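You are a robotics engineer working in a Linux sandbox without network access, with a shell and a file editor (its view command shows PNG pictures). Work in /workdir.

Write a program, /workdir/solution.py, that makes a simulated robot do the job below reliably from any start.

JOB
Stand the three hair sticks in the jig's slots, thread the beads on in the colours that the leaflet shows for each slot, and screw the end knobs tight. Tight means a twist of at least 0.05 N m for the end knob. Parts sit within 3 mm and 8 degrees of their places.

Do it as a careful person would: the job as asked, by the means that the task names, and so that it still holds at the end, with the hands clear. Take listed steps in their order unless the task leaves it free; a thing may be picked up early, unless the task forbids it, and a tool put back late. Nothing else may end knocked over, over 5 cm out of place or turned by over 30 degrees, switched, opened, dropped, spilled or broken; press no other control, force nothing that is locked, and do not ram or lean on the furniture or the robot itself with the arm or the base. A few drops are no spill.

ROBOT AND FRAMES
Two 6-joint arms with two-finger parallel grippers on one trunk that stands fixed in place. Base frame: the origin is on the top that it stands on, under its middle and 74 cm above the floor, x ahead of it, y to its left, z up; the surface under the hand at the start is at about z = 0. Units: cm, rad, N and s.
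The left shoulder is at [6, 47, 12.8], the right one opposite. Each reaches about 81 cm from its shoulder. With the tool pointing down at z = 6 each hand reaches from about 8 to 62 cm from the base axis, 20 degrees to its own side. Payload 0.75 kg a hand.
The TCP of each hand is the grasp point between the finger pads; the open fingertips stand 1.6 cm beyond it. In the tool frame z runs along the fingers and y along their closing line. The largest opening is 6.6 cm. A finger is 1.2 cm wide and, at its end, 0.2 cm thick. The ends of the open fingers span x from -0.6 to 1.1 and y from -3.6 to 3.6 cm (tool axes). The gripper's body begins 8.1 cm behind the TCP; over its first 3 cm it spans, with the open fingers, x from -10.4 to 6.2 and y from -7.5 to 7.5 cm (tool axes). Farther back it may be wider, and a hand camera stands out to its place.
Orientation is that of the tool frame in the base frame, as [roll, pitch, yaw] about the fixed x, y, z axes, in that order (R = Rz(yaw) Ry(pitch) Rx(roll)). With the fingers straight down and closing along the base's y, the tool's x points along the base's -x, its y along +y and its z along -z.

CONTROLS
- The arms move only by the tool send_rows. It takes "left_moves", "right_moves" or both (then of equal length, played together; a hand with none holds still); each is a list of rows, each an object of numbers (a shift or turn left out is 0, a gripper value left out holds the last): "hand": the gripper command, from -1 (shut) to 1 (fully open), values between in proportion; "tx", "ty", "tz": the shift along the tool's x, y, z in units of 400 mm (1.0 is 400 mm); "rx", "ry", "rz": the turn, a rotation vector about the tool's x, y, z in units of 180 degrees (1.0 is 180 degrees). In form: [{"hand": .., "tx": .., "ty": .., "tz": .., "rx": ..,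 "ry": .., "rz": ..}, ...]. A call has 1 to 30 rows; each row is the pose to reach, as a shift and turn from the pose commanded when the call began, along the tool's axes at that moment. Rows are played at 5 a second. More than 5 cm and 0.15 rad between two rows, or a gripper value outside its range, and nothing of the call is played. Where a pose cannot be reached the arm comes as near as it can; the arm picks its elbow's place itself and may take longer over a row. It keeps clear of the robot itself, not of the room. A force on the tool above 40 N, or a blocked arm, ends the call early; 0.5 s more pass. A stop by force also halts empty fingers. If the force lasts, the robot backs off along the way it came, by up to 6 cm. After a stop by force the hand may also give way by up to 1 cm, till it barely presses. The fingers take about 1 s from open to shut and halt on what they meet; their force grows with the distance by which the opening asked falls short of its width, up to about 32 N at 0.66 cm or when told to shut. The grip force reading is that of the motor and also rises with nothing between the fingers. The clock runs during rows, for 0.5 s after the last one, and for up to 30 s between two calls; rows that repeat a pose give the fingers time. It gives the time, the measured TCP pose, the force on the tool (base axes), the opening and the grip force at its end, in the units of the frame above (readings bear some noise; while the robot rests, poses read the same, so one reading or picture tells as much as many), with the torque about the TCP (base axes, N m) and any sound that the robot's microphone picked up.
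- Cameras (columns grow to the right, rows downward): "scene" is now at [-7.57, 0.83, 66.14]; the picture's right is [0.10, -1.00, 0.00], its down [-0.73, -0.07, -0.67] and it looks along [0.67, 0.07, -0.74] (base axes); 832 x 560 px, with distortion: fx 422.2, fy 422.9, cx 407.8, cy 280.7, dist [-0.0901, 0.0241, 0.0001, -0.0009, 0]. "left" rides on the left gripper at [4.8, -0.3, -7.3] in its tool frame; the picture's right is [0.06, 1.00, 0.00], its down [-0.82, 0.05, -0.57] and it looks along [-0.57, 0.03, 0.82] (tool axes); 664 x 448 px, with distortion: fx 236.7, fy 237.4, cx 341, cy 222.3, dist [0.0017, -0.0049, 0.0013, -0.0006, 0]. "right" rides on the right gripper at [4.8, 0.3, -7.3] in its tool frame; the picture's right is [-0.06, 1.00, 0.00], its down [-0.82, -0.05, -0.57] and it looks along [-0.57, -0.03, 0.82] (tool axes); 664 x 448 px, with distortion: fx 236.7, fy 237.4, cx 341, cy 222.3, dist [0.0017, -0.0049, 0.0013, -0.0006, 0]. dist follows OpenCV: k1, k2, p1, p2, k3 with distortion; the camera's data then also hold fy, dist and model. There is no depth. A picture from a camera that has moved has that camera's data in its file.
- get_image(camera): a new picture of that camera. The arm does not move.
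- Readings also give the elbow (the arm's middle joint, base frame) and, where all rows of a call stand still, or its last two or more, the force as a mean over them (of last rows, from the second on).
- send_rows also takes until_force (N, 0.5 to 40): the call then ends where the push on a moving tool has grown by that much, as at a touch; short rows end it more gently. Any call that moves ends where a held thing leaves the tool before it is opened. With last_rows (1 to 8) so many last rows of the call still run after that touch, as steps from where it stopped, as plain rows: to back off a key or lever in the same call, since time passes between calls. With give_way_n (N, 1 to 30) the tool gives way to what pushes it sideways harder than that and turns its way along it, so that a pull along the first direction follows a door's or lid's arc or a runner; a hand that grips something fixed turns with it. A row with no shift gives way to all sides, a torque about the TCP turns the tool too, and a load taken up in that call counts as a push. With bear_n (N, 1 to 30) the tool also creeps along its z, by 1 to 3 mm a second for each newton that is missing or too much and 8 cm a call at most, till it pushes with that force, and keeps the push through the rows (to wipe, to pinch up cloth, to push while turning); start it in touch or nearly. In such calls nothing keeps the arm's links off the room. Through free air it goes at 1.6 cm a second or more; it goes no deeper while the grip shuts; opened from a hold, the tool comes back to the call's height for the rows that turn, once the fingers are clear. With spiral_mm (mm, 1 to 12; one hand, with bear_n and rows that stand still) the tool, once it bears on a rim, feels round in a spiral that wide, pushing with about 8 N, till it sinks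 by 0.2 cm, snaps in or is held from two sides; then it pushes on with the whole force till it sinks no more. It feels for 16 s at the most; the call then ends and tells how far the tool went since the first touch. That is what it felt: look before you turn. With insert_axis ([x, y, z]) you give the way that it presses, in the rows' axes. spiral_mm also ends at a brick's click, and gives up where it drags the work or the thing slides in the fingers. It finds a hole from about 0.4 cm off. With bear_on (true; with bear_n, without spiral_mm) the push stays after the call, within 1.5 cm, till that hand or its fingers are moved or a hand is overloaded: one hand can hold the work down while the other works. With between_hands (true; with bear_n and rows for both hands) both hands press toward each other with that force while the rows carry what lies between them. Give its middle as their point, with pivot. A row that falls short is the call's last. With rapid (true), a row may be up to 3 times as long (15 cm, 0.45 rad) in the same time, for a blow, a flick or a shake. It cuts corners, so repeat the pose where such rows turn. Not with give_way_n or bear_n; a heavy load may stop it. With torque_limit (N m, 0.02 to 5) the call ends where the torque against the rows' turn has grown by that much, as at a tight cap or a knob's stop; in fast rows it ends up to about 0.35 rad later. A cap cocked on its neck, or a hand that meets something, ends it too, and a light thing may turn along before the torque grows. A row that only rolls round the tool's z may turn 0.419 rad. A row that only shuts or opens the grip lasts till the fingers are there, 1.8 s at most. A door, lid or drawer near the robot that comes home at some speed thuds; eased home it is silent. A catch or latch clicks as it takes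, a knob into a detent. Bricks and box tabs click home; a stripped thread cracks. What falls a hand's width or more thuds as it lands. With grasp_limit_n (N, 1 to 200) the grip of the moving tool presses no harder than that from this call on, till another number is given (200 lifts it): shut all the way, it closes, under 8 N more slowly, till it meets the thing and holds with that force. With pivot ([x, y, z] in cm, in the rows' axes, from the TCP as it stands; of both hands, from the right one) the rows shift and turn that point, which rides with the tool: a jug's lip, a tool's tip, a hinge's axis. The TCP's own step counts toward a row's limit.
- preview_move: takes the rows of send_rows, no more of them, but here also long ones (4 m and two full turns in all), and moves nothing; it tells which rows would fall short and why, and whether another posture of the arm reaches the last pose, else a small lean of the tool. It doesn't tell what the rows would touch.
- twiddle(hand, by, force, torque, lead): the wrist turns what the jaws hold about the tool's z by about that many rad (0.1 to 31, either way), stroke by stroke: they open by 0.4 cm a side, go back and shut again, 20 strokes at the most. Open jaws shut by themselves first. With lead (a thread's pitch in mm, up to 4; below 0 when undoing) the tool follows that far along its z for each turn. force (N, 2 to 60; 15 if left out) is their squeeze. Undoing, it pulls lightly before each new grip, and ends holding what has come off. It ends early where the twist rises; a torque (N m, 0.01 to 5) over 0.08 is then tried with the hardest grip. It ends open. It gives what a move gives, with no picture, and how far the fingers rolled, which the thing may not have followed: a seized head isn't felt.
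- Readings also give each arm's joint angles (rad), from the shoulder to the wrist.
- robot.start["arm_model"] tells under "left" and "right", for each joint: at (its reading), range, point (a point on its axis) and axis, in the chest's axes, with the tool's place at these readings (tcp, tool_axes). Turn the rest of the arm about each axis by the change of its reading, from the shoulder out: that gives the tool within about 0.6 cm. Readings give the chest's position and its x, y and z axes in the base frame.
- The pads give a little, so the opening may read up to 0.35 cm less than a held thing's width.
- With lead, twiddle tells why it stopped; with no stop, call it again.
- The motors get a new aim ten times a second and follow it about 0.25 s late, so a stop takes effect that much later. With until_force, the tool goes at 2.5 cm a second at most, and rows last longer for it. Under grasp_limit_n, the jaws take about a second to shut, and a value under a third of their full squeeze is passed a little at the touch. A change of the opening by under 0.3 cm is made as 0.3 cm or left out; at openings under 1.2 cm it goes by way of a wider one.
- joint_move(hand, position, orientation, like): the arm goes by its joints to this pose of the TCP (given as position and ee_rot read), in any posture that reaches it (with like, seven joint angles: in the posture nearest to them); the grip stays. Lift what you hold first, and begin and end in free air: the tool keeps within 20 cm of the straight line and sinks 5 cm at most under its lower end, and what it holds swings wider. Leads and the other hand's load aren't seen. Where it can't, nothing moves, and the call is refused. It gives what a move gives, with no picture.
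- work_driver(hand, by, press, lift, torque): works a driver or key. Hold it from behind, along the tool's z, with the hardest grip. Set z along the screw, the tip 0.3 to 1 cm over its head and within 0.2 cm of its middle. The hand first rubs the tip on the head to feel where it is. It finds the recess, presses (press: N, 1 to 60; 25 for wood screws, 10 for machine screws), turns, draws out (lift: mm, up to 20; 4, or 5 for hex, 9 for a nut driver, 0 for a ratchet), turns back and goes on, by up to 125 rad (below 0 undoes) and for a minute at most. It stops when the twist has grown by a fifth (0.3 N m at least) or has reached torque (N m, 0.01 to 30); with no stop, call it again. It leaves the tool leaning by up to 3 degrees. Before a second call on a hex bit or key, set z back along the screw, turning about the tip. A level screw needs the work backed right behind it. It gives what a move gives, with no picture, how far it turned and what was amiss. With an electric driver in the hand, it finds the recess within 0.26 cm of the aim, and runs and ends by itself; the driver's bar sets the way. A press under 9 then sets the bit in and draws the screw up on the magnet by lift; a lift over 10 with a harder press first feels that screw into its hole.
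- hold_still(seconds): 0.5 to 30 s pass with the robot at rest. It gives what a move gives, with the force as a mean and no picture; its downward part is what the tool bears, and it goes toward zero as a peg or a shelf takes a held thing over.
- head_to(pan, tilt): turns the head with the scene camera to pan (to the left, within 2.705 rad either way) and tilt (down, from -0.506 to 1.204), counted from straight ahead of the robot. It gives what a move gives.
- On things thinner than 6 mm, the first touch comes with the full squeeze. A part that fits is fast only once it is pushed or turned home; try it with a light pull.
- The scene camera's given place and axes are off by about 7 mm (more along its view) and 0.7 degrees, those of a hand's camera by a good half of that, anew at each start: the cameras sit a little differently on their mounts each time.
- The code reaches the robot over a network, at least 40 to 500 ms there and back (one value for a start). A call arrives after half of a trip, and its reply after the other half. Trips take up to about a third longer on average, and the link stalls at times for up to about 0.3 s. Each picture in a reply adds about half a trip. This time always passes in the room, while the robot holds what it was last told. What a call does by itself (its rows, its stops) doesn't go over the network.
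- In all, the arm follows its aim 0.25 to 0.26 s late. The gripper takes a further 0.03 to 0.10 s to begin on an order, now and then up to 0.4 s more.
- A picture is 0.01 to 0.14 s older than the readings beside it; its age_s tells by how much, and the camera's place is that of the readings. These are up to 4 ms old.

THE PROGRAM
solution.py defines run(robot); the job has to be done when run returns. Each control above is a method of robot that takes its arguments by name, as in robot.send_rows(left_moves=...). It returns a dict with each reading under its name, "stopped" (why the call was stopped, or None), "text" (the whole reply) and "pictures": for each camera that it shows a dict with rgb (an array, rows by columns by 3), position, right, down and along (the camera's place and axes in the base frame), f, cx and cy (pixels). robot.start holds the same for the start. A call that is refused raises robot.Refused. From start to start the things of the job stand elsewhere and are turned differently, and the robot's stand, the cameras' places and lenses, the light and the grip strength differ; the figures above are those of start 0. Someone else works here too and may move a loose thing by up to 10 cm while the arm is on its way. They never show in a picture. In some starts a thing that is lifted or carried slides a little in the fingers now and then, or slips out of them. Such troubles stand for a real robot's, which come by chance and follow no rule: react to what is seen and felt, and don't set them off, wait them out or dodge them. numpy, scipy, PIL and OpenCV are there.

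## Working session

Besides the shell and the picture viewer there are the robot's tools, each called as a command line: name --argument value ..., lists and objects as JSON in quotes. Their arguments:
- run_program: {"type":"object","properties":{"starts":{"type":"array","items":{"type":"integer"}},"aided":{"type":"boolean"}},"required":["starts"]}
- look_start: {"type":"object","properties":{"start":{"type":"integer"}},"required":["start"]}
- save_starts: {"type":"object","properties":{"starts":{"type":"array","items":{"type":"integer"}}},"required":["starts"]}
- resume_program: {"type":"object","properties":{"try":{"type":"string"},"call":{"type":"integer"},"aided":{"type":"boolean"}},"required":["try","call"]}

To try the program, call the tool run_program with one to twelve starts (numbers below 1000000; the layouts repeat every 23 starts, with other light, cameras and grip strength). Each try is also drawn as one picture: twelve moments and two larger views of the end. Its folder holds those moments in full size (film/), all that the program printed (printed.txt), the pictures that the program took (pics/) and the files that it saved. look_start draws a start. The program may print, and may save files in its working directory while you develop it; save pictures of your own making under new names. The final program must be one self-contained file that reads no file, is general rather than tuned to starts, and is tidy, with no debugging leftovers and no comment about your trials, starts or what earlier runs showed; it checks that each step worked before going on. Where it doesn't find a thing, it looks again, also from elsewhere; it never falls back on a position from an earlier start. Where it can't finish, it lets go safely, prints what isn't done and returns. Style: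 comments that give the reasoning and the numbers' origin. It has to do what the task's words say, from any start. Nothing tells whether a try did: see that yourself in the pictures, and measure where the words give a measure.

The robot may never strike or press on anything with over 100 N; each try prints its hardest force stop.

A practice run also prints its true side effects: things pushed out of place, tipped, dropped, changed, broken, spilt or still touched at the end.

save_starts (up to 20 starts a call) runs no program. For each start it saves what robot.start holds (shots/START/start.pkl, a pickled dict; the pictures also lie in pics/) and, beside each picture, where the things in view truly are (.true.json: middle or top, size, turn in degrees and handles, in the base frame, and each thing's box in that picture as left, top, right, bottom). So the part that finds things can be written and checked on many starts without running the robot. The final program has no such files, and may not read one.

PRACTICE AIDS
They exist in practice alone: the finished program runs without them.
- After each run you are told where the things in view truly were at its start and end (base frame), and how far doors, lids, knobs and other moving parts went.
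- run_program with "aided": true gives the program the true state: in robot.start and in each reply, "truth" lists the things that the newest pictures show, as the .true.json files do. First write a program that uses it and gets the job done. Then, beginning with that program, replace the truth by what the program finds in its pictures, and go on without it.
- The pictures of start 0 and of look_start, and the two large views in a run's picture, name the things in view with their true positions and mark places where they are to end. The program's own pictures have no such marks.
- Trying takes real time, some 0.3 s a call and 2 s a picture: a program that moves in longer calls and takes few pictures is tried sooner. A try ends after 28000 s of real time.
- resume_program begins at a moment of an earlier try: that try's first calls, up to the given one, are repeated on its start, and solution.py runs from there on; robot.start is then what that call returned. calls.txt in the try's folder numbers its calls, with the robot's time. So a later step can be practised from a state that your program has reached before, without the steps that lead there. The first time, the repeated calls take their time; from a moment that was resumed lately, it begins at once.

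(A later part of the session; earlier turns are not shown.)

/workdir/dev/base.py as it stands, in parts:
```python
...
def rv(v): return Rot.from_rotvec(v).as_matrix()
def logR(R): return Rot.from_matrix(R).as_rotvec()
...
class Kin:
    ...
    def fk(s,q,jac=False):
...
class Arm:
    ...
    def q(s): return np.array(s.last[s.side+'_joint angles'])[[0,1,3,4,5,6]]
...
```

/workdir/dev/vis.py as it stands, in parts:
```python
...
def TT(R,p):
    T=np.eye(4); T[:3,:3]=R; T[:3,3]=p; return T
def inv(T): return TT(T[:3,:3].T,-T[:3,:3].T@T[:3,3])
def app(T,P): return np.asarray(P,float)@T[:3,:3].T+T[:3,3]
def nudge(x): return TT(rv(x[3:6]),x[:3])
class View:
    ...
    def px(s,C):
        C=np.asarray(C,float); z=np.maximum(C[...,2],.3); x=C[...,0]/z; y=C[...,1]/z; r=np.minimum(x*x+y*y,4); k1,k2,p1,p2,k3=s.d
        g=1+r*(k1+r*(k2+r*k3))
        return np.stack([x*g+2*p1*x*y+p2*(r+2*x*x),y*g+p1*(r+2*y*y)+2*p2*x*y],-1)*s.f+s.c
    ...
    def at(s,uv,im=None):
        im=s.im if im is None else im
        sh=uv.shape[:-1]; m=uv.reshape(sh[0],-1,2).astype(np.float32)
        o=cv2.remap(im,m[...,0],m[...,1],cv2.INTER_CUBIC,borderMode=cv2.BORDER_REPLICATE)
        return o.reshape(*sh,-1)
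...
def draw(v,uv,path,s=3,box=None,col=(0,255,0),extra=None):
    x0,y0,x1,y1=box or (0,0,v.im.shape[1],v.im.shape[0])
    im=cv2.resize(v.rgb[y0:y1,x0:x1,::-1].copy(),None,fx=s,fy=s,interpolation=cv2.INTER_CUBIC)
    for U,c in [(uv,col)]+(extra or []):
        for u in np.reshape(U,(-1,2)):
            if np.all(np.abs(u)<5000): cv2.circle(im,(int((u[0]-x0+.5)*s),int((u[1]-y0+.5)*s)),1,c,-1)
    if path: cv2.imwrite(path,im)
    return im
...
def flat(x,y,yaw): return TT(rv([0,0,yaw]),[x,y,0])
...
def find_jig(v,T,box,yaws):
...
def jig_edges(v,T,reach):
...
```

run_program --starts '[1,2,3,4,7,9,10,11]' --aided true

```text
start 1: the program ran to its end; ended at 63 s after 49 calls; force stops 0; side effects: none; picture: runs/006_start1/film.png
truly, at the start (base frame, cm): hair stick middle [28.7, 40.4, 8.6], turned -67.0 degrees; green bead middle [29.7, -8.6, 0.6], turned 159.0 degrees; white bead middle [34.3, 33.4, 0.6], turned 71.0 degrees; pink bead middle [26.9, -4.0, 0.6], turned 169.0 degrees; white bead middle [45.5, 40.6, 0.6], turned -120.0 degrees; hair stick middle [33.3, 40.6, 8.6], turned -132.0 degrees; blue bead middle [24.1, 16.4, 0.6], turned -117.0 degrees; yellow bead middle [38.5, -1.7, 0.6], turned 146.0 degrees; blue bead middle [24.1, 27.7, 0.6], turned 27.0 degrees; white bead middle [33.8, -7.1, 0.6], turned -178.0 degrees; hair stick middle [38.2, 40.5, 8.6], turned -22.0 degrees; pink bead middle [34.3, 47.1, 0.6], turned -3.0 degrees; green bead middle [43.4, 13.1, 0.6], turned -30.0 degrees; yellow bead middle [13.8, 35.1, 0.6], turned 158.0 degrees; pink bead middle [18.9, 29.5, 0.6], turned 41.0 degrees; end knob middle [46.6, 8.8, 0.7], turned -61.0 degrees
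truly, at the end (base frame, cm): hair stick middle [28.7, 40.4, 8.6], turned -67.0 degrees; green bead middle [29.7, -8.6, 0.6], turned 159.0 degrees; white bead middle [34.3, 33.4, 0.6], turned 71.0 degrees; pink bead middle [26.9, -4.0, 0.6], turned 169.0 degrees; white bead middle [45.5, 40.6, 0.6], turned -120.0 degrees; hair stick middle [33.3, 40.6, 8.6], turned -132.0 degrees; blue bead middle [24.1, 16.4, 0.6], turned -117.0 degrees; yellow bead middle [38.5, -1.7, 0.6], turned 146.0 degrees; blue bead middle [24.1, 27.7, 0.6], turned 27.0 degrees; white bead middle [33.8, -7.1, 0.6], turned -178.0 degrees; hair stick middle [38.2, 40.5, 8.6], turned -22.0 degrees; pink bead middle [34.3, 47.1, 0.6], turned -3.0 degrees; green bead middle [43.4, 13.1, 0.6], turned -30.0 degrees; yellow bead middle [13.8, 35.1, 0.6], turned 158.0 degrees; pink bead middle [18.9, 29.5, 0.6], turned 41.0 degrees; end knob middle [46.6, 8.8, 0.7], turned -61.0 degrees
0.96097726 (np.float64(34.05), np.float64(16.4), np.float64(0.0))
[[ 3.279  6.409 -2.352  1.21  -2.215 -1.344]
 [ 1.391  8.102  6.066  0.777  4.043  2.505]] [[-11.741  12.115  -8.732  14.779  -0.366  -5.372]
 [  1.569  10.616   9.776   8.704   6.622   3.73 ]]

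start 2: the program ran to its end; ended at 62 s after 49 calls; force stops 0; side effects: none; picture: runs/006_start2/film.png
truly, at the start (base frame, cm): hair stick middle [38.3, 36.4, 8.6], turned -93.0 degrees; green bead middle [49.6, -0.8, 0.6], turned 63.0 degrees; white bead middle [24.4, 22.1, 0.6], turned -114.0 degrees; pink bead middle [42.0, -0.4, 0.6], turned 134.0 degrees; white bead middle [28.3, 18.6, 0.6], turned 84.0 degrees; hair stick middle [42.4, 34.6, 8.6], turned -158.0 degrees; blue bead middle [49.1, 3.4, 0.6], turned -91.0 degrees; yellow bead middle [28.2, -3.8, 0.6], turned -51.0 degrees; blue bead middle [30.1, 40.1, 0.6], turned -25.0 degrees; white bead middle [41.2, -7.5, 0.6], turned -85.0 degrees; hair stick middle [46.8, 32.4, 8.6], turned -48.0 degrees; pink bead middle [22.4, 13.5, 0.6], turned 87.0 degrees; green bead middle [30.6, 25.0, 0.6], turned -133.0 degrees; yellow bead middle [17.0, 20.9, 0.6], turned -35.0 degrees; pink bead middle [46.8, 14.4, 0.6], turned -41.0 degrees; end knob middle [48.0, 8.0, 0.7], turned -85.0 degrees
truly, at the end (base frame, cm): hair stick middle [38.3, 36.4, 8.6], turned -93.0 degrees; green bead middle [49.6, -0.8, 0.6], turned 63.0 degrees; white bead middle [24.4, 22.1, 0.6], turned -114.0 degrees; pink bead middle [42.0, -0.4, 0.6], turned 134.0 degrees; white bead middle [28.3, 18.6, 0.6], turned 84.0 degrees; hair stick middle [42.4, 34.6, 8.6], turned -158.0 degrees; blue bead middle [49.1, 3.4, 0.6], turned -91.0 degrees; yellow bead middle [28.2, -3.8, 0.6], turned -51.0 degrees; blue bead middle [30.1, 40.1, 0.6], turned -25.0 degrees; white bead middle [41.2, -7.5, 0.6], turned -85.0 degrees; hair stick middle [46.8, 32.4, 8.6], turned -48.0 degrees; pink bead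 middle [22.4, 13.5, 0.6], turned 87.0 degrees; green bead middle [30.6, 25.0, 0.6], turned -133.0 degrees; yellow bead middle [17.0, 20.9, 0.6], turned -35.0 degrees; pink bead middle [46.8, 14.4, 0.6], turned -41.0 degrees; end knob middle [48.0, 8.0, 0.7], turned -85.0 degrees
0.9563529 (np.float64(37.349999999999994), np.float64(17.15), np.float64(0.0))
[[-15.538  10.024  -8.95    5.803   4.337 -13.645]
 [  0.502   9.354   5.79    2.462   3.952   3.964]] [[-9.917  2.855  0.496 11.067  3.473 -7.392]
 [-0.309 10.974  9.433  3.107 -1.004  2.347]]

start 3: the program crashed; ended at 1 s after 1 calls; force stops 0; side effects: none; picture: runs/006_start3/film.png
truly, at the start (base frame, cm): hair stick middle [33.9, 39.5, 8.6], turned -70.0 degrees; green bead middle [53.2, -7.5, 0.6], turned 172.0 degrees; white bead middle [25.3, 31.6, 0.6], turned -149.0 degrees; pink bead middle [50.4, -0.6, 0.6], turned 169.0 degrees; white bead middle [49.8, 32.5, 0.6], turned 58.0 degrees; hair stick middle [38.5, 39.5, 8.6], turned -135.0 degrees; blue bead middle [19.3, 19.2, 0.6], turned 137.0 degrees; yellow bead middle [21.0, 5.3, 0.6], turned 48.0 degrees; blue bead middle [26.8, 25.5, 0.6], turned 172.0 degrees; white bead middle [27.3, -3.2, 0.6], turned -167.0 degrees; hair stick middle [43.4, 39.1, 8.6], turned -25.0 degrees; pink bead middle [49.9, 19.4, 0.6], turned 44.0 degrees; green bead middle [33.6, 0.9, 0.6], turned 114.0 degrees; yellow bead middle [19.9, 36.7, 0.6], turned 167.0 degrees; pink bead middle [47.9, 23.2, 0.6], turned 58.0 degrees; end knob middle [50.2, 15.3, 0.7], turned -63.0 degrees
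truly, at the end (base frame, cm): hair stick middle [33.9, 39.5, 8.6], turned -70.0 degrees; green bead middle [53.2, -7.5, 0.6], turned 172.0 degrees; white bead middle [25.3, 31.6, 0.6], turned -149.0 degrees; pink bead middle [50.4, -0.6, 0.6], turned 169.0 degrees; white bead middle [49.8, 32.5, 0.6], turned 58.0 degrees; hair stick middle [38.5, 39.5, 8.6], turned -135.0 degrees; blue bead middle [19.3, 19.2, 0.6], turned 137.0 degrees; yellow bead middle [21.0, 5.3, 0.6], turned 48.0 degrees; blue bead middle [26.8, 25.5, 0.6], turned 172.0 degrees; white bead middle [27.3, -3.2, 0.6], turned -167.0 degrees; hair stick middle [43.4, 39.1, 8.6], turned -25.0 degrees; pink bead middle [49.9, 19.4, 0.6], turned 44.0 degrees; green bead middle [33.6, 0.9, 0.6], turned 114.0 degrees; yellow bead middle [19.9, 36.7, 0.6], turned 167.0 degrees; pink bead middle [47.9, 23.2, 0.6], turned 58.0 degrees; end knob middle [50.2, 15.3, 0.7], turned -63.0 degrees
Traceback (most recent call last):
  File "solution.py", line 238, in run
    L.go([*L.p[:2],30],down(0)); R.go([*R.p[:2],28],down(0))
                                 ~~~~^^^^^^^^^^^^^^^^^^^^^^^
  File "solution.py", line 210, in go
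    assert e<.01 and np.all(q1>s.k.rng[:,0]+.04) and np.all(q1<s.k.rng[:,1]-.04),(p,q1,e)
           ^^^^^^^^^^^^^^^^^^^^^^^^^^^^^^^^^^^^^^^^^^^^^^^^^^^^^^^^^^^^^^^^^^^^^
AssertionError: (array([28.94,  0.19, 28.  ]), array([1.118, 0.828, 0.184, 0.   , 2.138, 1.116]), np.float64(1.8511252760240147))

start 4: the program ran to its end; ended at 67 s after 49 calls; force stops 0; side effects: none; picture: runs/006_start4/film.png
truly, at the start (base frame, cm): hair stick middle [28.9, 39.6, 8.6], turned -68.0 degrees; green bead middle [42.5, 13.0, 0.6], turned -93.0 degrees; white bead middle [24.9, 8.4, 0.6], turned -78.0 degrees; pink bead middle [28.9, -2.2, 0.6], turned 28.0 degrees; white bead middle [42.7, 18.6, 0.6], turned 171.0 degrees; hair stick middle [33.5, 39.8, 8.6], turned -133.0 degrees; blue bead middle [41.0, 9.3, 0.6], turned -76.0 degrees; yellow bead middle [24.5, -7.2, 0.6], turned 152.0 degrees; blue bead middle [25.5, 32.4, 0.6], turned -150.0 degrees; white bead middle [37.9, 1.8, 0.6], turned -89.0 degrees; hair stick middle [38.4, 39.7, 8.6], turned -23.0 degrees; pink bead middle [34.8, 29.8, 0.6], turned 17.0 degrees; green bead middle [19.0, -0.7, 0.6], turned 71.0 degrees; yellow bead middle [26.0, 47.3, 0.6], turned 129.0 degrees; pink bead middle [40.2, 25.4, 0.6], turned 153.0 degrees; end knob middle [43.5, 3.1, 0.7], turned -98.0 degrees
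truly, at the end (base frame, cm): hair stick middle [28.9, 39.6, 8.6], turned -68.0 degrees; green bead middle [42.5, 13.0, 0.6], turned -93.0 degrees; white bead middle [24.9, 8.4, 0.6], turned -78.0 degrees; pink bead middle [28.9, -2.2, 0.6], turned 28.0 degrees; white bead middle [42.7, 18.6, 0.6], turned 171.0 degrees; hair stick middle [33.5, 39.8, 8.6], turned -133.0 degrees; blue bead middle [41.0, 9.3, 0.6], turned -76.0 degrees; yellow bead middle [24.5, -7.2, 0.6], turned 152.0 degrees; blue bead middle [25.5, 32.4, 0.6], turned -150.0 degrees; white bead middle [37.9, 1.8, 0.6], turned -89.0 degrees; hair stick middle [38.4, 39.7, 8.6], turned -23.0 degrees; pink bead middle [34.8, 29.8, 0.6], turned 17.0 degrees; green bead middle [19.0, -0.7, 0.6], turned 71.0 degrees; yellow bead middle [26.0, 47.3, 0.6], turned 129.0 degrees; pink bead middle [40.2, 25.4, 0.6], turned 153.0 degrees; end knob middle [43.5, 3.1, 0.7], turned -98.0 degrees
0.749948 (np.float64(33.0), np.float64(17.599999999999998), np.float64(0.0))
[[-2.831  9.618 -3.876  7.821 -0.708 -2.979]
 [ 2.292 11.17   8.128  1.389  3.105  2.468]] [[-12.51    6.898  -9.548  13.807   3.949  -9.449]
 [  1.375  10.157   9.332   3.799   3.463   1.396]]

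start 7: the program ran to its end; ended at 77 s after 49 calls; force stops 0; side effects: none; picture: runs/006_start7/film.png
truly, at the start (base frame, cm): hair stick middle [30.0, 47.0, 8.6], turned -73.0 degrees; green bead middle [40.9, 22.6, 0.6], turned 91.0 degrees; white bead middle [22.0, 38.8, 0.6], turned 55.0 degrees; pink bead middle [23.8, 8.6, 0.6], turned -112.0 degrees; white bead middle [22.4, 15.7, 0.6], turned -63.0 degrees; hair stick middle [34.6, 46.7, 8.6], turned -138.0 degrees; blue bead middle [21.3, 21.8, 0.6], turned 173.0 degrees; yellow bead middle [14.0, 5.8, 0.6], turned 133.0 degrees; blue bead middle [40.9, 9.9, 0.6], turned 145.0 degrees; white bead middle [43.3, 3.8, 0.6], turned -92.0 degrees; hair stick middle [39.4, 46.1, 8.6], turned -28.0 degrees; pink bead middle [47.4, 47.9, 0.6], turned 123.0 degrees; green bead middle [20.1, 31.7, 0.6], turned -44.0 degrees; yellow bead middle [44.7, 10.6, 0.6], turned 103.0 degrees; pink bead middle [12.4, 11.2, 0.6], turned -15.0 degrees; end knob middle [45.7, 15.0, 0.7], turned -102.0 degrees
truly, at the end (base frame, cm): hair stick middle [30.0, 47.0, 8.6], turned -73.0 degrees; green bead middle [40.9, 22.6, 0.6], turned 91.0 degrees; white bead middle [22.0, 38.8, 0.6], turned 55.0 degrees; pink bead middle [23.8, 8.6, 0.6], turned -112.0 degrees; white bead middle [22.4, 15.7, 0.6], turned -63.0 degrees; hair stick middle [34.6, 46.7, 8.6], turned -138.0 degrees; blue bead middle [21.3, 21.8, 0.6], turned 173.0 degrees; yellow bead middle [14.0, 5.8, 0.6], turned 133.0 degrees; blue bead middle [40.9, 9.9, 0.6], turned 145.0 degrees; white bead middle [43.3, 3.8, 0.6], turned -92.0 degrees; hair stick middle [39.4, 46.1, 8.6], turned -28.0 degrees; pink bead middle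 [47.4, 47.9, 0.6], turned 123.0 degrees; green bead middle [20.1, 31.7, 0.6], turned -44.0 degrees; yellow bead middle [44.7, 10.6, 0.6], turned 103.0 degrees; pink bead middle [12.4, 11.2, 0.6], turned -15.0 degrees; end knob middle [45.7, 15.0, 0.7], turned -102.0 degrees
0.8955115 (np.float64(32.25), np.float64(21.799999999999997), np.float64(0.0))
[[9.559 1.94  0.374 2.437 1.487 8.038]
 [1.009 8.8   7.655 2.649 3.325 1.633]] [[-11.434   6.034   2.128   7.123  -3.695  -8.724]
 [  2.647  10.135   9.304   3.966   4.23    4.781]]

start 9: the program ran to its end; ended at 63 s after 49 calls; force stops 0; side effects: none; picture: runs/006_start9/film.png
truly, at the start (base frame, cm): hair stick middle [26.5, 32.0, 8.6], turned -58.0 degrees; green bead middle [45.8, 9.9, 0.6], turned 22.0 degrees; white bead middle [29.4, 41.8, 0.6], turned -162.0 degrees; pink bead middle [33.7, 2.6, 0.6], turned 165.0 degrees; white bead middle [41.0, 47.3, 0.6], turned 36.0 degrees; hair stick middle [31.0, 32.9, 8.6], turned -123.0 degrees; blue bead middle [28.0, 16.0, 0.6], turned 137.0 degrees; yellow bead middle [38.3, -4.1, 0.6], turned 142.0 degrees; blue bead middle [15.4, 11.2, 0.6], turned 150.0 degrees; white bead middle [54.4, -13.7, 0.6], turned 73.0 degrees; hair stick middle [35.8, 33.6, 8.6], turned -13.0 degrees; pink bead middle [19.6, 20.2, 0.6], turned -116.0 degrees; green bead middle [50.2, 27.1, 0.6], turned -59.0 degrees; yellow bead middle [23.7, 14.9, 0.6], turned -46.0 degrees; pink bead middle [45.3, 27.4, 0.6], turned -5.0 degrees; end knob middle [46.0, 21.9, 0.7], turned -23.0 degrees
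truly, at the end (base frame, cm): hair stick middle [26.5, 32.0, 8.6], turned -58.0 degrees; green bead middle [45.8, 9.9, 0.6], turned 22.0 degrees; white bead middle [29.4, 41.8, 0.6], turned -162.0 degrees; pink bead middle [33.7, 2.6, 0.6], turned 165.0 degrees; white bead middle [41.0, 47.3, 0.6], turned 36.0 degrees; hair stick middle [31.0, 32.9, 8.6], turned -123.0 degrees; blue bead middle [28.0, 16.0, 0.6], turned 137.0 degrees; yellow bead middle [38.3, -4.1, 0.6], turned 142.0 degrees; blue bead middle [15.4, 11.2, 0.6], turned 150.0 degrees; white bead middle [54.4, -13.7, 0.6], turned 73.0 degrees; hair stick middle [35.8, 33.6, 8.6], turned -13.0 degrees; pink bead middle [19.6, 20.2, 0.6], turned -116.0 degrees; green bead middle [50.2, 27.1, 0.6], turned -59.0 degrees; yellow bead middle [23.7, 14.9, 0.6], turned -46.0 degrees; pink bead middle [45.3, 27.4, 0.6], turned -5.0 degrees; end knob middle [46.0, 21.9, 0.7], turned -23.0 degrees
0.9573916 (np.float64(39.15), np.float64(16.4), np.float64(0.0))
[[-2.625  5.822 -1.942  5.968 -1.981 -2.714]
 [ 0.531 10.784  7.458  3.432  4.338  4.014]] [[-12.669   8.896 -15.678  11.857   8.763  -8.02 ]
 [  0.271  10.401   9.386   4.905   3.518   2.006]]

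start 10: the program ran to its end; ended at 67 s after 49 calls; force stops 0; side effects: none; picture: runs/006_start10/film.png
truly, at the start (base frame, cm): hair stick middle [31.8, 38.9, 8.6], turned -73.0 degrees; green bead middle [19.3, 10.7, 0.6], turned -105.0 degrees; white bead middle [24.3, 32.6, 0.6], turned 6.0 degrees; pink bead middle [23.8, 10.0, 0.6], turned 124.0 degrees; white bead middle [20.8, 22.1, 0.6], turned -109.0 degrees; hair stick middle [36.4, 38.6, 8.6], turned -138.0 degrees; blue bead middle [22.2, 3.4, 0.6], turned -52.0 degrees; yellow bead middle [28.2, -3.4, 0.6], turned -15.0 degrees; blue bead middle [35.7, 30.7, 0.6], turned 50.0 degrees; white bead middle [35.2, -1.7, 0.6], turned 126.0 degrees; hair stick middle [41.2, 38.0, 8.6], turned -28.0 degrees; pink bead middle [13.4, 21.7, 0.6], turned 161.0 degrees; green bead middle [26.0, 3.9, 0.6], turned 75.0 degrees; yellow bead middle [19.5, 36.3, 0.6], turned 124.0 degrees; pink bead middle [9.5, 24.8, 0.6], turned -54.0 degrees; end knob middle [37.8, 3.8, 0.7], turned -108.0 degrees
truly, at the end (base frame, cm): hair stick middle [31.8, 38.9, 8.6], turned -73.0 degrees; green bead middle [19.3, 10.7, 0.6], turned -105.0 degrees; white bead middle [24.3, 32.6, 0.6], turned 6.0 degrees; pink bead middle [23.8, 10.0, 0.6], turned 124.0 degrees; white bead middle [20.8, 22.1, 0.6], turned -109.0 degrees; hair stick middle [36.4, 38.6, 8.6], turned -138.0 degrees; blue bead middle [22.2, 3.4, 0.6], turned -52.0 degrees; yellow bead middle [28.2, -3.4, 0.6], turned -15.0 degrees; blue bead middle [35.7, 30.7, 0.6], turned 50.0 degrees; white bead middle [35.2, -1.7, 0.6], turned 126.0 degrees; hair stick middle [41.2, 38.0, 8.6], turned -28.0 degrees; pink bead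 middle [13.4, 21.7, 0.6], turned 161.0 degrees; green bead middle [26.0, 3.9, 0.6], turned 75.0 degrees; yellow bead middle [19.5, 36.3, 0.6], turned 124.0 degrees; pink bead middle [9.5, 24.8, 0.6], turned -54.0 degrees; end knob middle [37.8, 3.8, 0.7], turned -108.0 degrees
0.9748161 (np.float64(32.55), np.float64(16.849999999999998), np.float64(0.0))
[[10.38   7.839 -5.859  6.8    0.661  6.626]
 [ 0.539 11.227  6.645  2.245  2.496  1.389]] [[-19.832   4.744  -5.818  15.562  -2.408 -14.739]
 [  1.289   9.869   9.574   8.415   6.95    2.5  ]]

start 11: the program ran to its end; ended at 69 s after 49 calls; force stops 0; side effects: none; picture: runs/006_start11/film.png
truly, at the start (base frame, cm): hair stick middle [27.4, 44.1, 8.6], turned -86.0 degrees; green bead middle [41.3, 34.3, 0.6], turned -24.0 degrees; white bead middle [30.3, 25.3, 0.6], turned 138.0 degrees; pink bead middle [25.9, 1.6, 0.6], turned 107.0 degrees; white bead middle [44.4, 30.6, 0.6], turned 99.0 degrees; hair stick middle [31.7, 42.8, 8.6], turned -151.0 degrees; blue bead middle [46.0, 13.2, 0.6], turned -71.0 degrees; yellow bead middle [23.4, -9.5, 0.6], turned 81.0 degrees; blue bead middle [20.6, 12.8, 0.6], turned 174.0 degrees; white bead middle [51.9, -7.7, 0.6], turned -173.0 degrees; hair stick middle [36.3, 41.1, 8.6], turned -41.0 degrees; pink bead middle [24.1, 20.3, 0.6], turned -46.0 degrees; green bead middle [22.9, 24.3, 0.6], turned -123.0 degrees; yellow bead middle [43.1, 48.4, 0.6], turned 161.0 degrees; pink bead middle [49.8, 26.1, 0.6], turned 166.0 degrees; end knob middle [44.2, 3.4, 0.7], turned 111.0 degrees
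truly, at the end (base frame, cm): hair stick middle [27.4, 44.1, 8.6], turned -86.0 degrees; green bead middle [41.3, 34.3, 0.6], turned -24.0 degrees; white bead middle [30.3, 25.3, 0.6], turned 138.0 degrees; pink bead middle [25.9, 1.6, 0.6], turned 107.0 degrees; white bead middle [44.4, 30.6, 0.6], turned 99.0 degrees; hair stick middle [31.7, 42.8, 8.6], turned -151.0 degrees; blue bead middle [46.0, 13.2, 0.6], turned -71.0 degrees; yellow bead middle [23.4, -9.5, 0.6], turned 81.0 degrees; blue bead middle [20.6, 12.8, 0.6], turned 174.0 degrees; white bead middle [51.9, -7.7, 0.6], turned -173.0 degrees; hair stick middle [36.3, 41.1, 8.6], turned -41.0 degrees; pink bead middle [24.1, 20.3, 0.6], turned -46.0 degrees; green bead middle [22.9, 24.3, 0.6], turned -123.0 degrees; yellow bead middle [43.1, 48.4, 0.6], turned 161.0 degrees; pink bead middle [49.8, 26.1, 0.6], turned 166.0 degrees; end knob middle [44.2, 3.4, 0.7], turned 111.0 degrees
0.8452378 (np.float64(38.849999999999994), np.float64(17.45), np.float64(0.0))
[[ -1.641  11.766  -3.139 -10.47   -0.684  -5.85 ]
 [ -0.294  11.536   4.488   4.083   5.114   0.903]] [[-15.453  10.115  -4.221  11.344   6.932 -10.064]
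 [  0.856  10.203   3.6     3.51    0.714   3.428]]
```

```bash
cd /workdir; cat > dev/cal.py <<'E'
from vis import *
from scipy.optimize import least_squares
def frames(k,q):
    R=np.eye(3); t=np.zeros(3); A=[];P=[]
    for i in range(6):
        a=R@k.ax[i]; p=R@k.pt[i]+t; A.append(a);P.append(p)
        Q=rv(a*(q[i]-k.at[i])); R=Q@R; t=Q@(t-p)+p
    return np.array(A),np.array(P),TT(R@k.R,R@k.tcp+t)
def torque(k,q):
    A,P,T=frames(k,q); C=[(P[1]+P[2])/2,(P[2]+P[4])/2,P[4]+8*T[:3,2]]; m=[.8,.8,1.2]; first=[1,2,4]
    return np.array([sum(mi*.0981*np.cross(c-P[j],[0,0,-1])@A[j] for c,mi,f in zip(C,m,first) if j<=f) for j in range(6)])
class Cal:
    def __init__(s,k,M0):
        s.k=k; s.M0=M0; s.x=np.zeros(16)
        s.sd=np.r_[[.03]*6,.003,.005,.01,.01,[.3]*3,[.006]*3]
    def tool(s,q,x=None,tau=None):
        x=s.x if x is None else x; tau=torque(s.k,q) if tau is None else tau
        return TT(*s.k.fk(q+x[:6]+np.r_[0,x[6:10],0]*tau)[::-1])
    def cam(s,q,x=None,tau=None):
        x=s.x if x is None else x
        return s.tool(q,x,tau)@s.M0@nudge(x[10:16])
def fit_pose(v,T,J,reaches=(6,4,3,2,2),sd=(1,.03),pts=None):
    T0=T
    for reach in reaches:
        P,m,n=jig_edges(v,inv(J)@T,reach); P=app(J,P)
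        if len(P)<30: return None,0
        def f(x):
            T1=T@nudge(x); D=inv(T0)@T1
            return np.r_[((v.px(app(inv(T1),P))-m)*n).sum(1),D[:3,3]/sd[0]*.3,logR(D[:3,:3])/sd[1]*.3]
        s=least_squares(f,np.zeros(6),loss='cauchy',f_scale=reach/6); T=T@nudge(s.x)
    return T,(np.abs(s.fun[:-6])<.5).sum()
def hole(v,u,r):
    x0,y0=int(round(u[0])),int(round(u[1])); w=int(r*2.2)+2
    if x0<w or y0<w or x0>=664-w or y0>=448-w: return None
    g=v.im[y0-w:y0+w+1,x0-w:x0+w+1].max(2); yy,xx=np.mgrid[-w:w+1,-w:w+1]
    c=cv2.morphologyEx(g,cv2.MORPH_CLOSE,cv2.getStructuringElement(cv2.MORPH_ELLIPSE,(2*int(r*1.3+1)+1,)*2))
    d=(c-g)/(c+10); d*=np.hypot(xx,yy)<w
    if d.max()<.4 or c[np.unravel_index(d.argmax(),d.shape)]<90: return None
    lab,_=ndi.label(d>.4*d.max()); m=(lab==lab.flat[d.argmax()])*(d-.3*d.max())
    return np.array([x0+(m*xx).sum()/m.sum(),y0+(m*yy).sum()/m.sum()])
E
cat > dev/a5.py <<'E'
import sys; sys.path.insert(0,'dev')
from cal import *
out={}
for st in sys.argv[1:]:
  start,log=pickle.load(open(f'runs/006_start{st}/log.pkl','rb'))
  sv=View([e for e in log if e['tag']=='scene'][0]['r']['pictures']['scene'])
  B={tuple(t['centre']) for e in log if 'truth' in e['r'] for c in (e['r']['truth'].values() if isinstance(e['r']['truth'],dict) else [e['r']['truth']]) for t in (c if isinstance(c,list) else []) if t['name'].endswith(' bead')}
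  B=np.array(list(B))+[0,0,.6]
  j0=np.array(find_jig(sv,sv.T,(15,55,-10,40),[0])[1])
  for side in ('left','right'):
    k=Kin(start['arm_model'][side]); E=[e for e in log if e['tag']=='survey' and e['side']==side]
    V=[View(e['r']['pictures'][side]) for e in E]; Q=[e['q'] for e in E]; tau=[torque(k,q) for q in Q]
    M0=inv(TT(*k.fk(Q[0])[::-1]))@V[0].T; c=Cal(k,M0); j=j0.copy()
    M={};H={}
    def solve():
        def f(z):
            J=flat(*z[16:19]); o=[z[:16]/c.sd*.5,(z[16:19]-j0)/[1,1,.02]*.5]
            for i in range(len(V)):
                Ti=inv(c.cam(Q[i],z[:16],tau[i]))
                if i in M: P,m,n=M[i]; o.append(.3*((V[i].px(app(Ti@J,P))-m)*n).sum(1))
                if i in H and len(H[i][0]): o.append((V[i].px(app(Ti,H[i][0]))-H[i][1]).ravel())
            return np.concatenate(o)
        s=least_squares(f,np.r_[c.x,j],loss='soft_l1',f_scale=.5,x_scale=np.r_[c.sd,1,1,.02]); c.x=s.x[:16]; return s.x[16:]
    for i in ([4,3,5,6,11,10,0,1,2,7,8,9] if side=='left' else [4,1,2,0,3]):
        T=c.cam(Q[i]); J=flat(*j)
        sc,jj=find_jig(V[i],T,(j[0]-14,j[0]+14,j[1]-16,j[1]+16),np.radians(np.arange(-10,11,2)))
        if sc>.5: T=J@inv(flat(*jj))@T
        elif not M: continue
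        T,n=fit_pose(V[i],T,J)
        if n>80: M[i]=jig_edges(V[i],inv(J)@T,2); j=solve()
    Ts={}
    for it in range(2):
      for i in range(len(V)):
        T=c.cam(Q[i]); J=flat(*j)
        if it==0: T=flat(*j0)@inv(flat(*j0))@T
        C=app(inv(T),B); uv=V[i].px(C); P=[];m=[]
        for b,u,cc in zip(B,uv,C):
            if cc[2]>5 and np.linalg.norm(cc)<40:
                h=hole(V[i],u,max(2.5,.3*237/cc[2]))
                if h is not None: P.append(b); m.append(h)
        H[i]=(np.array(P).reshape(-1,3),np.array(m).reshape(-1,2))
      j=solve()
    print(st,side,len(M),[len(H[i][0]) for i in H],'dq',np.degrees(c.x[:6]).round(1),'sag',(c.x[6:10]*1000).round(1),'mnt',c.x[10:13].round(2),np.degrees(c.x[13:]).round(1),j)
    J=flat(*j); res=[]
    for i in M:
        T0=c.cam(Q[i]); P,m,n=M[i]
        f=lambda x:np.r_[.5*((V[i].px(app(inv(T0@nudge(x))@J,P))-m)*n).sum(1),(V[i].px(app(inv(T0@nudge(x)),H[i][0]))-H[i][1]).ravel()]
        T=T0@nudge(least_squares(f,np.zeros(6),loss='cauchy',f_scale=.4).x)
        D=T@inv(T0); tp=c.tool(Q[i])[:3,3]
        res.append(np.r_[app(D,tp)-tp,np.degrees(logR(D[:3,:3]))])
    res=np.array(res); print('   rms tcp',np.sqrt((res**2).mean(0)).round(2),'max',np.abs(res).max(0).round(2))
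    out[st,side]=(c.x,j,M0)
pickle.dump(out,open('v/cal.pkl','wb'))
E
time python3 dev/a5.py 1 2 4 7 9 10 11
```

```text
1 left 8 [6, 3, 4, 3, 6, 6, 5, 7, 3, 3, 6, 5] dq [-0.9 -0.7  1.   2.4  1.  -5.6] sag [ 0.7 -2.9 -2.5  1. ] mnt [0.32 0.85 0.17] [ 0.3 -0.3 -0.1] [32.938 16.937  0.004]
   rms tcp [0.19 0.12 0.07 0.28 0.56 0.09] max [0.28 0.26 0.16 0.58 0.9  0.15]
1 right 3 [5, 2, 4, 2, 3] dq [ 0.9 -0.  -0.2 -2.1 -0.8  1.8] sag [ 0.9 -0.9  1.2 -1.6] mnt [ 0.42 -0.18 -0.02] [-0.2 -0.2 -0.1] [32.94  16.98   0.003]
   rms tcp [0.1  0.05 0.07 0.1  0.29 0.05] max [0.17 0.07 0.12 0.12 0.48 0.07]
2 left 10 [5, 0, 4, 5, 6, 6, 8, 9, 5, 8, 4, 4] dq [-1.4  1.2  0.9  2.3  1.8 -0.7] sag [  -0.7   -4.9 -127.6   -7.4] mnt [ 0.2   0.77 -0.36] [ 0.7 -0.1 -0.1] [37.935 16.997  0.006]
   rms tcp [0.13 0.18 0.2  0.37 0.33 0.24] max [0.23 0.38 0.56 0.81 0.66 0.42]
2 right 2 [8, 8, 5, 5, 5] dq [-0.7 -2.   0.5  2.6 -1.4  0.6] sag [ 1.8  0.9 -1.6  7.3] mnt [0.52 0.12 0.46] [-0.  -0.3 -0.2] [37.955 16.78   0.002]
   rms tcp [0.08 0.62 0.41 1.62 0.48 0.57] max [0.08 0.84 0.47 2.18 0.64 0.7 ]
4 left 11 [3, 3, 4, 7, 8, 6, 9, 9, 5, 6, 7, 7] dq [-0.3 -1.5  3.1  1.4  0.7  2.8] sag [  1.7 -15.4   3.8   1.9] mnt [-0.29 -0.8   0.62] [ 0.1  0.  -0. ] [33.025 16.963  0.   ]
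   rms tcp [0.11 0.1  0.07 0.17 0.28 0.11] max [0.18 0.25 0.15 0.31 0.51 0.31]
4 right 2 [1, 0, 1, 5, 1] dq [ 1.8 -0.6 -0.4  0.5 -1.4  1.2] sag [  5.4  -8.   -0.  -44.5] mnt [-0.29 -1.82 -0.06] [-3.2  1.3  1. ] [33.291 18.369  0.014]
   rms tcp [0.54 0.24 0.92 1.54 2.63 0.92] max [0.77 0.25 1.25 1.85 3.66 1.  ]
7 left 11 [3, 2, 4, 7, 3, 7, 6, 9, 4, 8, 4, 2] dq [ 0.2 -0.3 -0.5 -0.1  0.  -1.4] sag [ 0.3  1.  -2.9 -0.7] mnt [ 0.41 -0.08  0.3 ] [-0.1  0.2  0.1] [32.997 22.026  0.001]
   rms tcp [0.08 0.09 0.07 0.21 0.22 0.07] max [0.17 0.16 0.12 0.36 0.55 0.14]
7 right 4 [6, 8, 7, 4, 4] dq [-0.6  1.1 -0.6  1.7  0.4  0.2] sag [-1.9  1.8  0.7  3.3] mnt [-0.15 -0.44 -0.26] [-0.7 -0.3 -0.1] [33.004 22.042 -0.001]
   rms tcp [0.12 0.04 0.05 0.09 0.27 0.09] max [0.17 0.06 0.1  0.13 0.4  0.14]
9 left 7 [5, 3, 2, 5, 4, 4, 7, 5, 2, 6, 4, 3] dq [ 1.5 -1.2  2.3 -2.3 -2.3  1. ] sag [ 1.3 -6.6 13.  15.3] mnt [ 0.39 -0.29 -0.08] [-0.2 -0.2 -0.3] [38.08  17.052 -0.003]
   rms tcp [0.21 0.16 0.13 0.24 0.63 0.14] max [0.44 0.28 0.27 0.38 1.26 0.25]
9 right 3 [5, 7, 5, 2, 2] dq [ 0.1 -1.1  1.4  0.9 -3.2  1.9] sag [-0.6  4.   0.1 -1.7] mnt [-0.01  0.1   0.13] [-0.  -0.2 -0.1] [37.993 16.929  0.   ]
   rms tcp [0.04 0.04 0.02 0.08 0.07 0.12] max [0.06 0.06 0.02 0.11 0.12 0.19]
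10 left 11 [4, 1, 4, 5, 4, 4, 8, 8, 1, 6, 3, 3] dq [ 1.4  0.6 -0.5 -3.4 -0.6 -2.2] sag [-0.5  0.1 -0.5 -9.7] mnt [ 0.12 -0.11 -0.11] [-0.5  0.3  0.3] [33.04  17.015 -0.004]
   rms tcp [0.13 0.12 0.1  0.33 0.36 0.16] max [0.29 0.26 0.23 0.67 0.87 0.35]
10 right 3 [7, 6, 6, 1, 2] dq [ 0.9  0.1 -0.7 -2.5 -0.3 -0.3] sag [ 0.5 -0.3 -0.9  7.6] mnt [ 0.33 -0.36 -0.22] [-0.1 -0.5 -0.3] [32.956 16.979 -0.   ]
   rms tcp [0.23 0.1  0.11 0.23 0.71 0.11] max [0.39 0.16 0.16 0.31 1.17 0.18]
11 left 8 [3, 5, 5, 6, 3, 6, 8, 5, 3, 4, 3, 4] dq [ 1.5  0.1 -0.8 -3.6 -0.2 -2.3] sag [-0.5  1.9 -1.8  2.1] mnt [-0.42 -0.38 -0.47] [-1.1 -0.1  0. ] [38.013 17.043 -0.002]
   rms tcp [0.13 0.15 0.1  0.35 0.41 0.19] max [0.27 0.21 0.23 0.47 0.71 0.3 ]
11 right 2 [2, 3, 2, 2, 4] dq [ 0.8  0.9 -0.1 -0.5 -0.3 -2.6] sag [-1.  -1.6 -1.7  4.6] mnt [-0.42  0.98  0.87] [ 0.4 -0.1 -0.1] [38.126 17.574  0.006]
   rms tcp [0.27 0.61 0.07 1.11 0.84 0.19] max [0.33 0.7  0.08 1.18 1.06 0.21]
real	0m31.257s
user	0m47.240s
sys	0m0.229s
```

```bash
cd /workdir; cat > dev/a6.py <<'E'
import sys; sys.path.insert(0,'dev')
from cal import *
ims=[]
for st in (1,2,7,11):
    start,log=pickle.load(open(f'runs/006_start{st}/log.pkl','rb'))
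    row=[]
    for e in log:
        if e['tag'] in('open','narrow'):
            v=View(e['r']['pictures']['left']); k=Kin(start['arm_model']['left'])
            M0=inv(TT(*k.fk(e['q'])[::-1]))@v.T; w=e['prev']['left_gripper_width']
            P=[(x,s*w/2,z) for s in(-1,1) for x,z in((.6,1.6),(-.6,1.6),(0,0))]
            v.rgb=(255*(v.im/255)**.5).astype(np.uint8)
            row.append(draw(v,v.px(app(inv(M0),P)),None,s=3,box=(210,140,480,250)))
            if st==1: print(w,M0.round(4))
    ims.append(np.hstack(row))
cv2.imwrite('v/a.png',np.vstack(ims))
E
python3 dev/a6.py
```

```text
6.6 [[ 0.059 -0.816 -0.575  4.824]
 [ 0.998  0.048  0.035 -0.225]
 [-0.001 -0.576  0.817 -7.293]
 [ 0.     0.     0.     1.   ]]
1.3 [[ 0.058 -0.817 -0.574  4.877]
 [ 0.998  0.046  0.035 -0.228]
 [-0.002 -0.575  0.818 -7.279]
 [ 0.     0.     0.     1.   ]]
```

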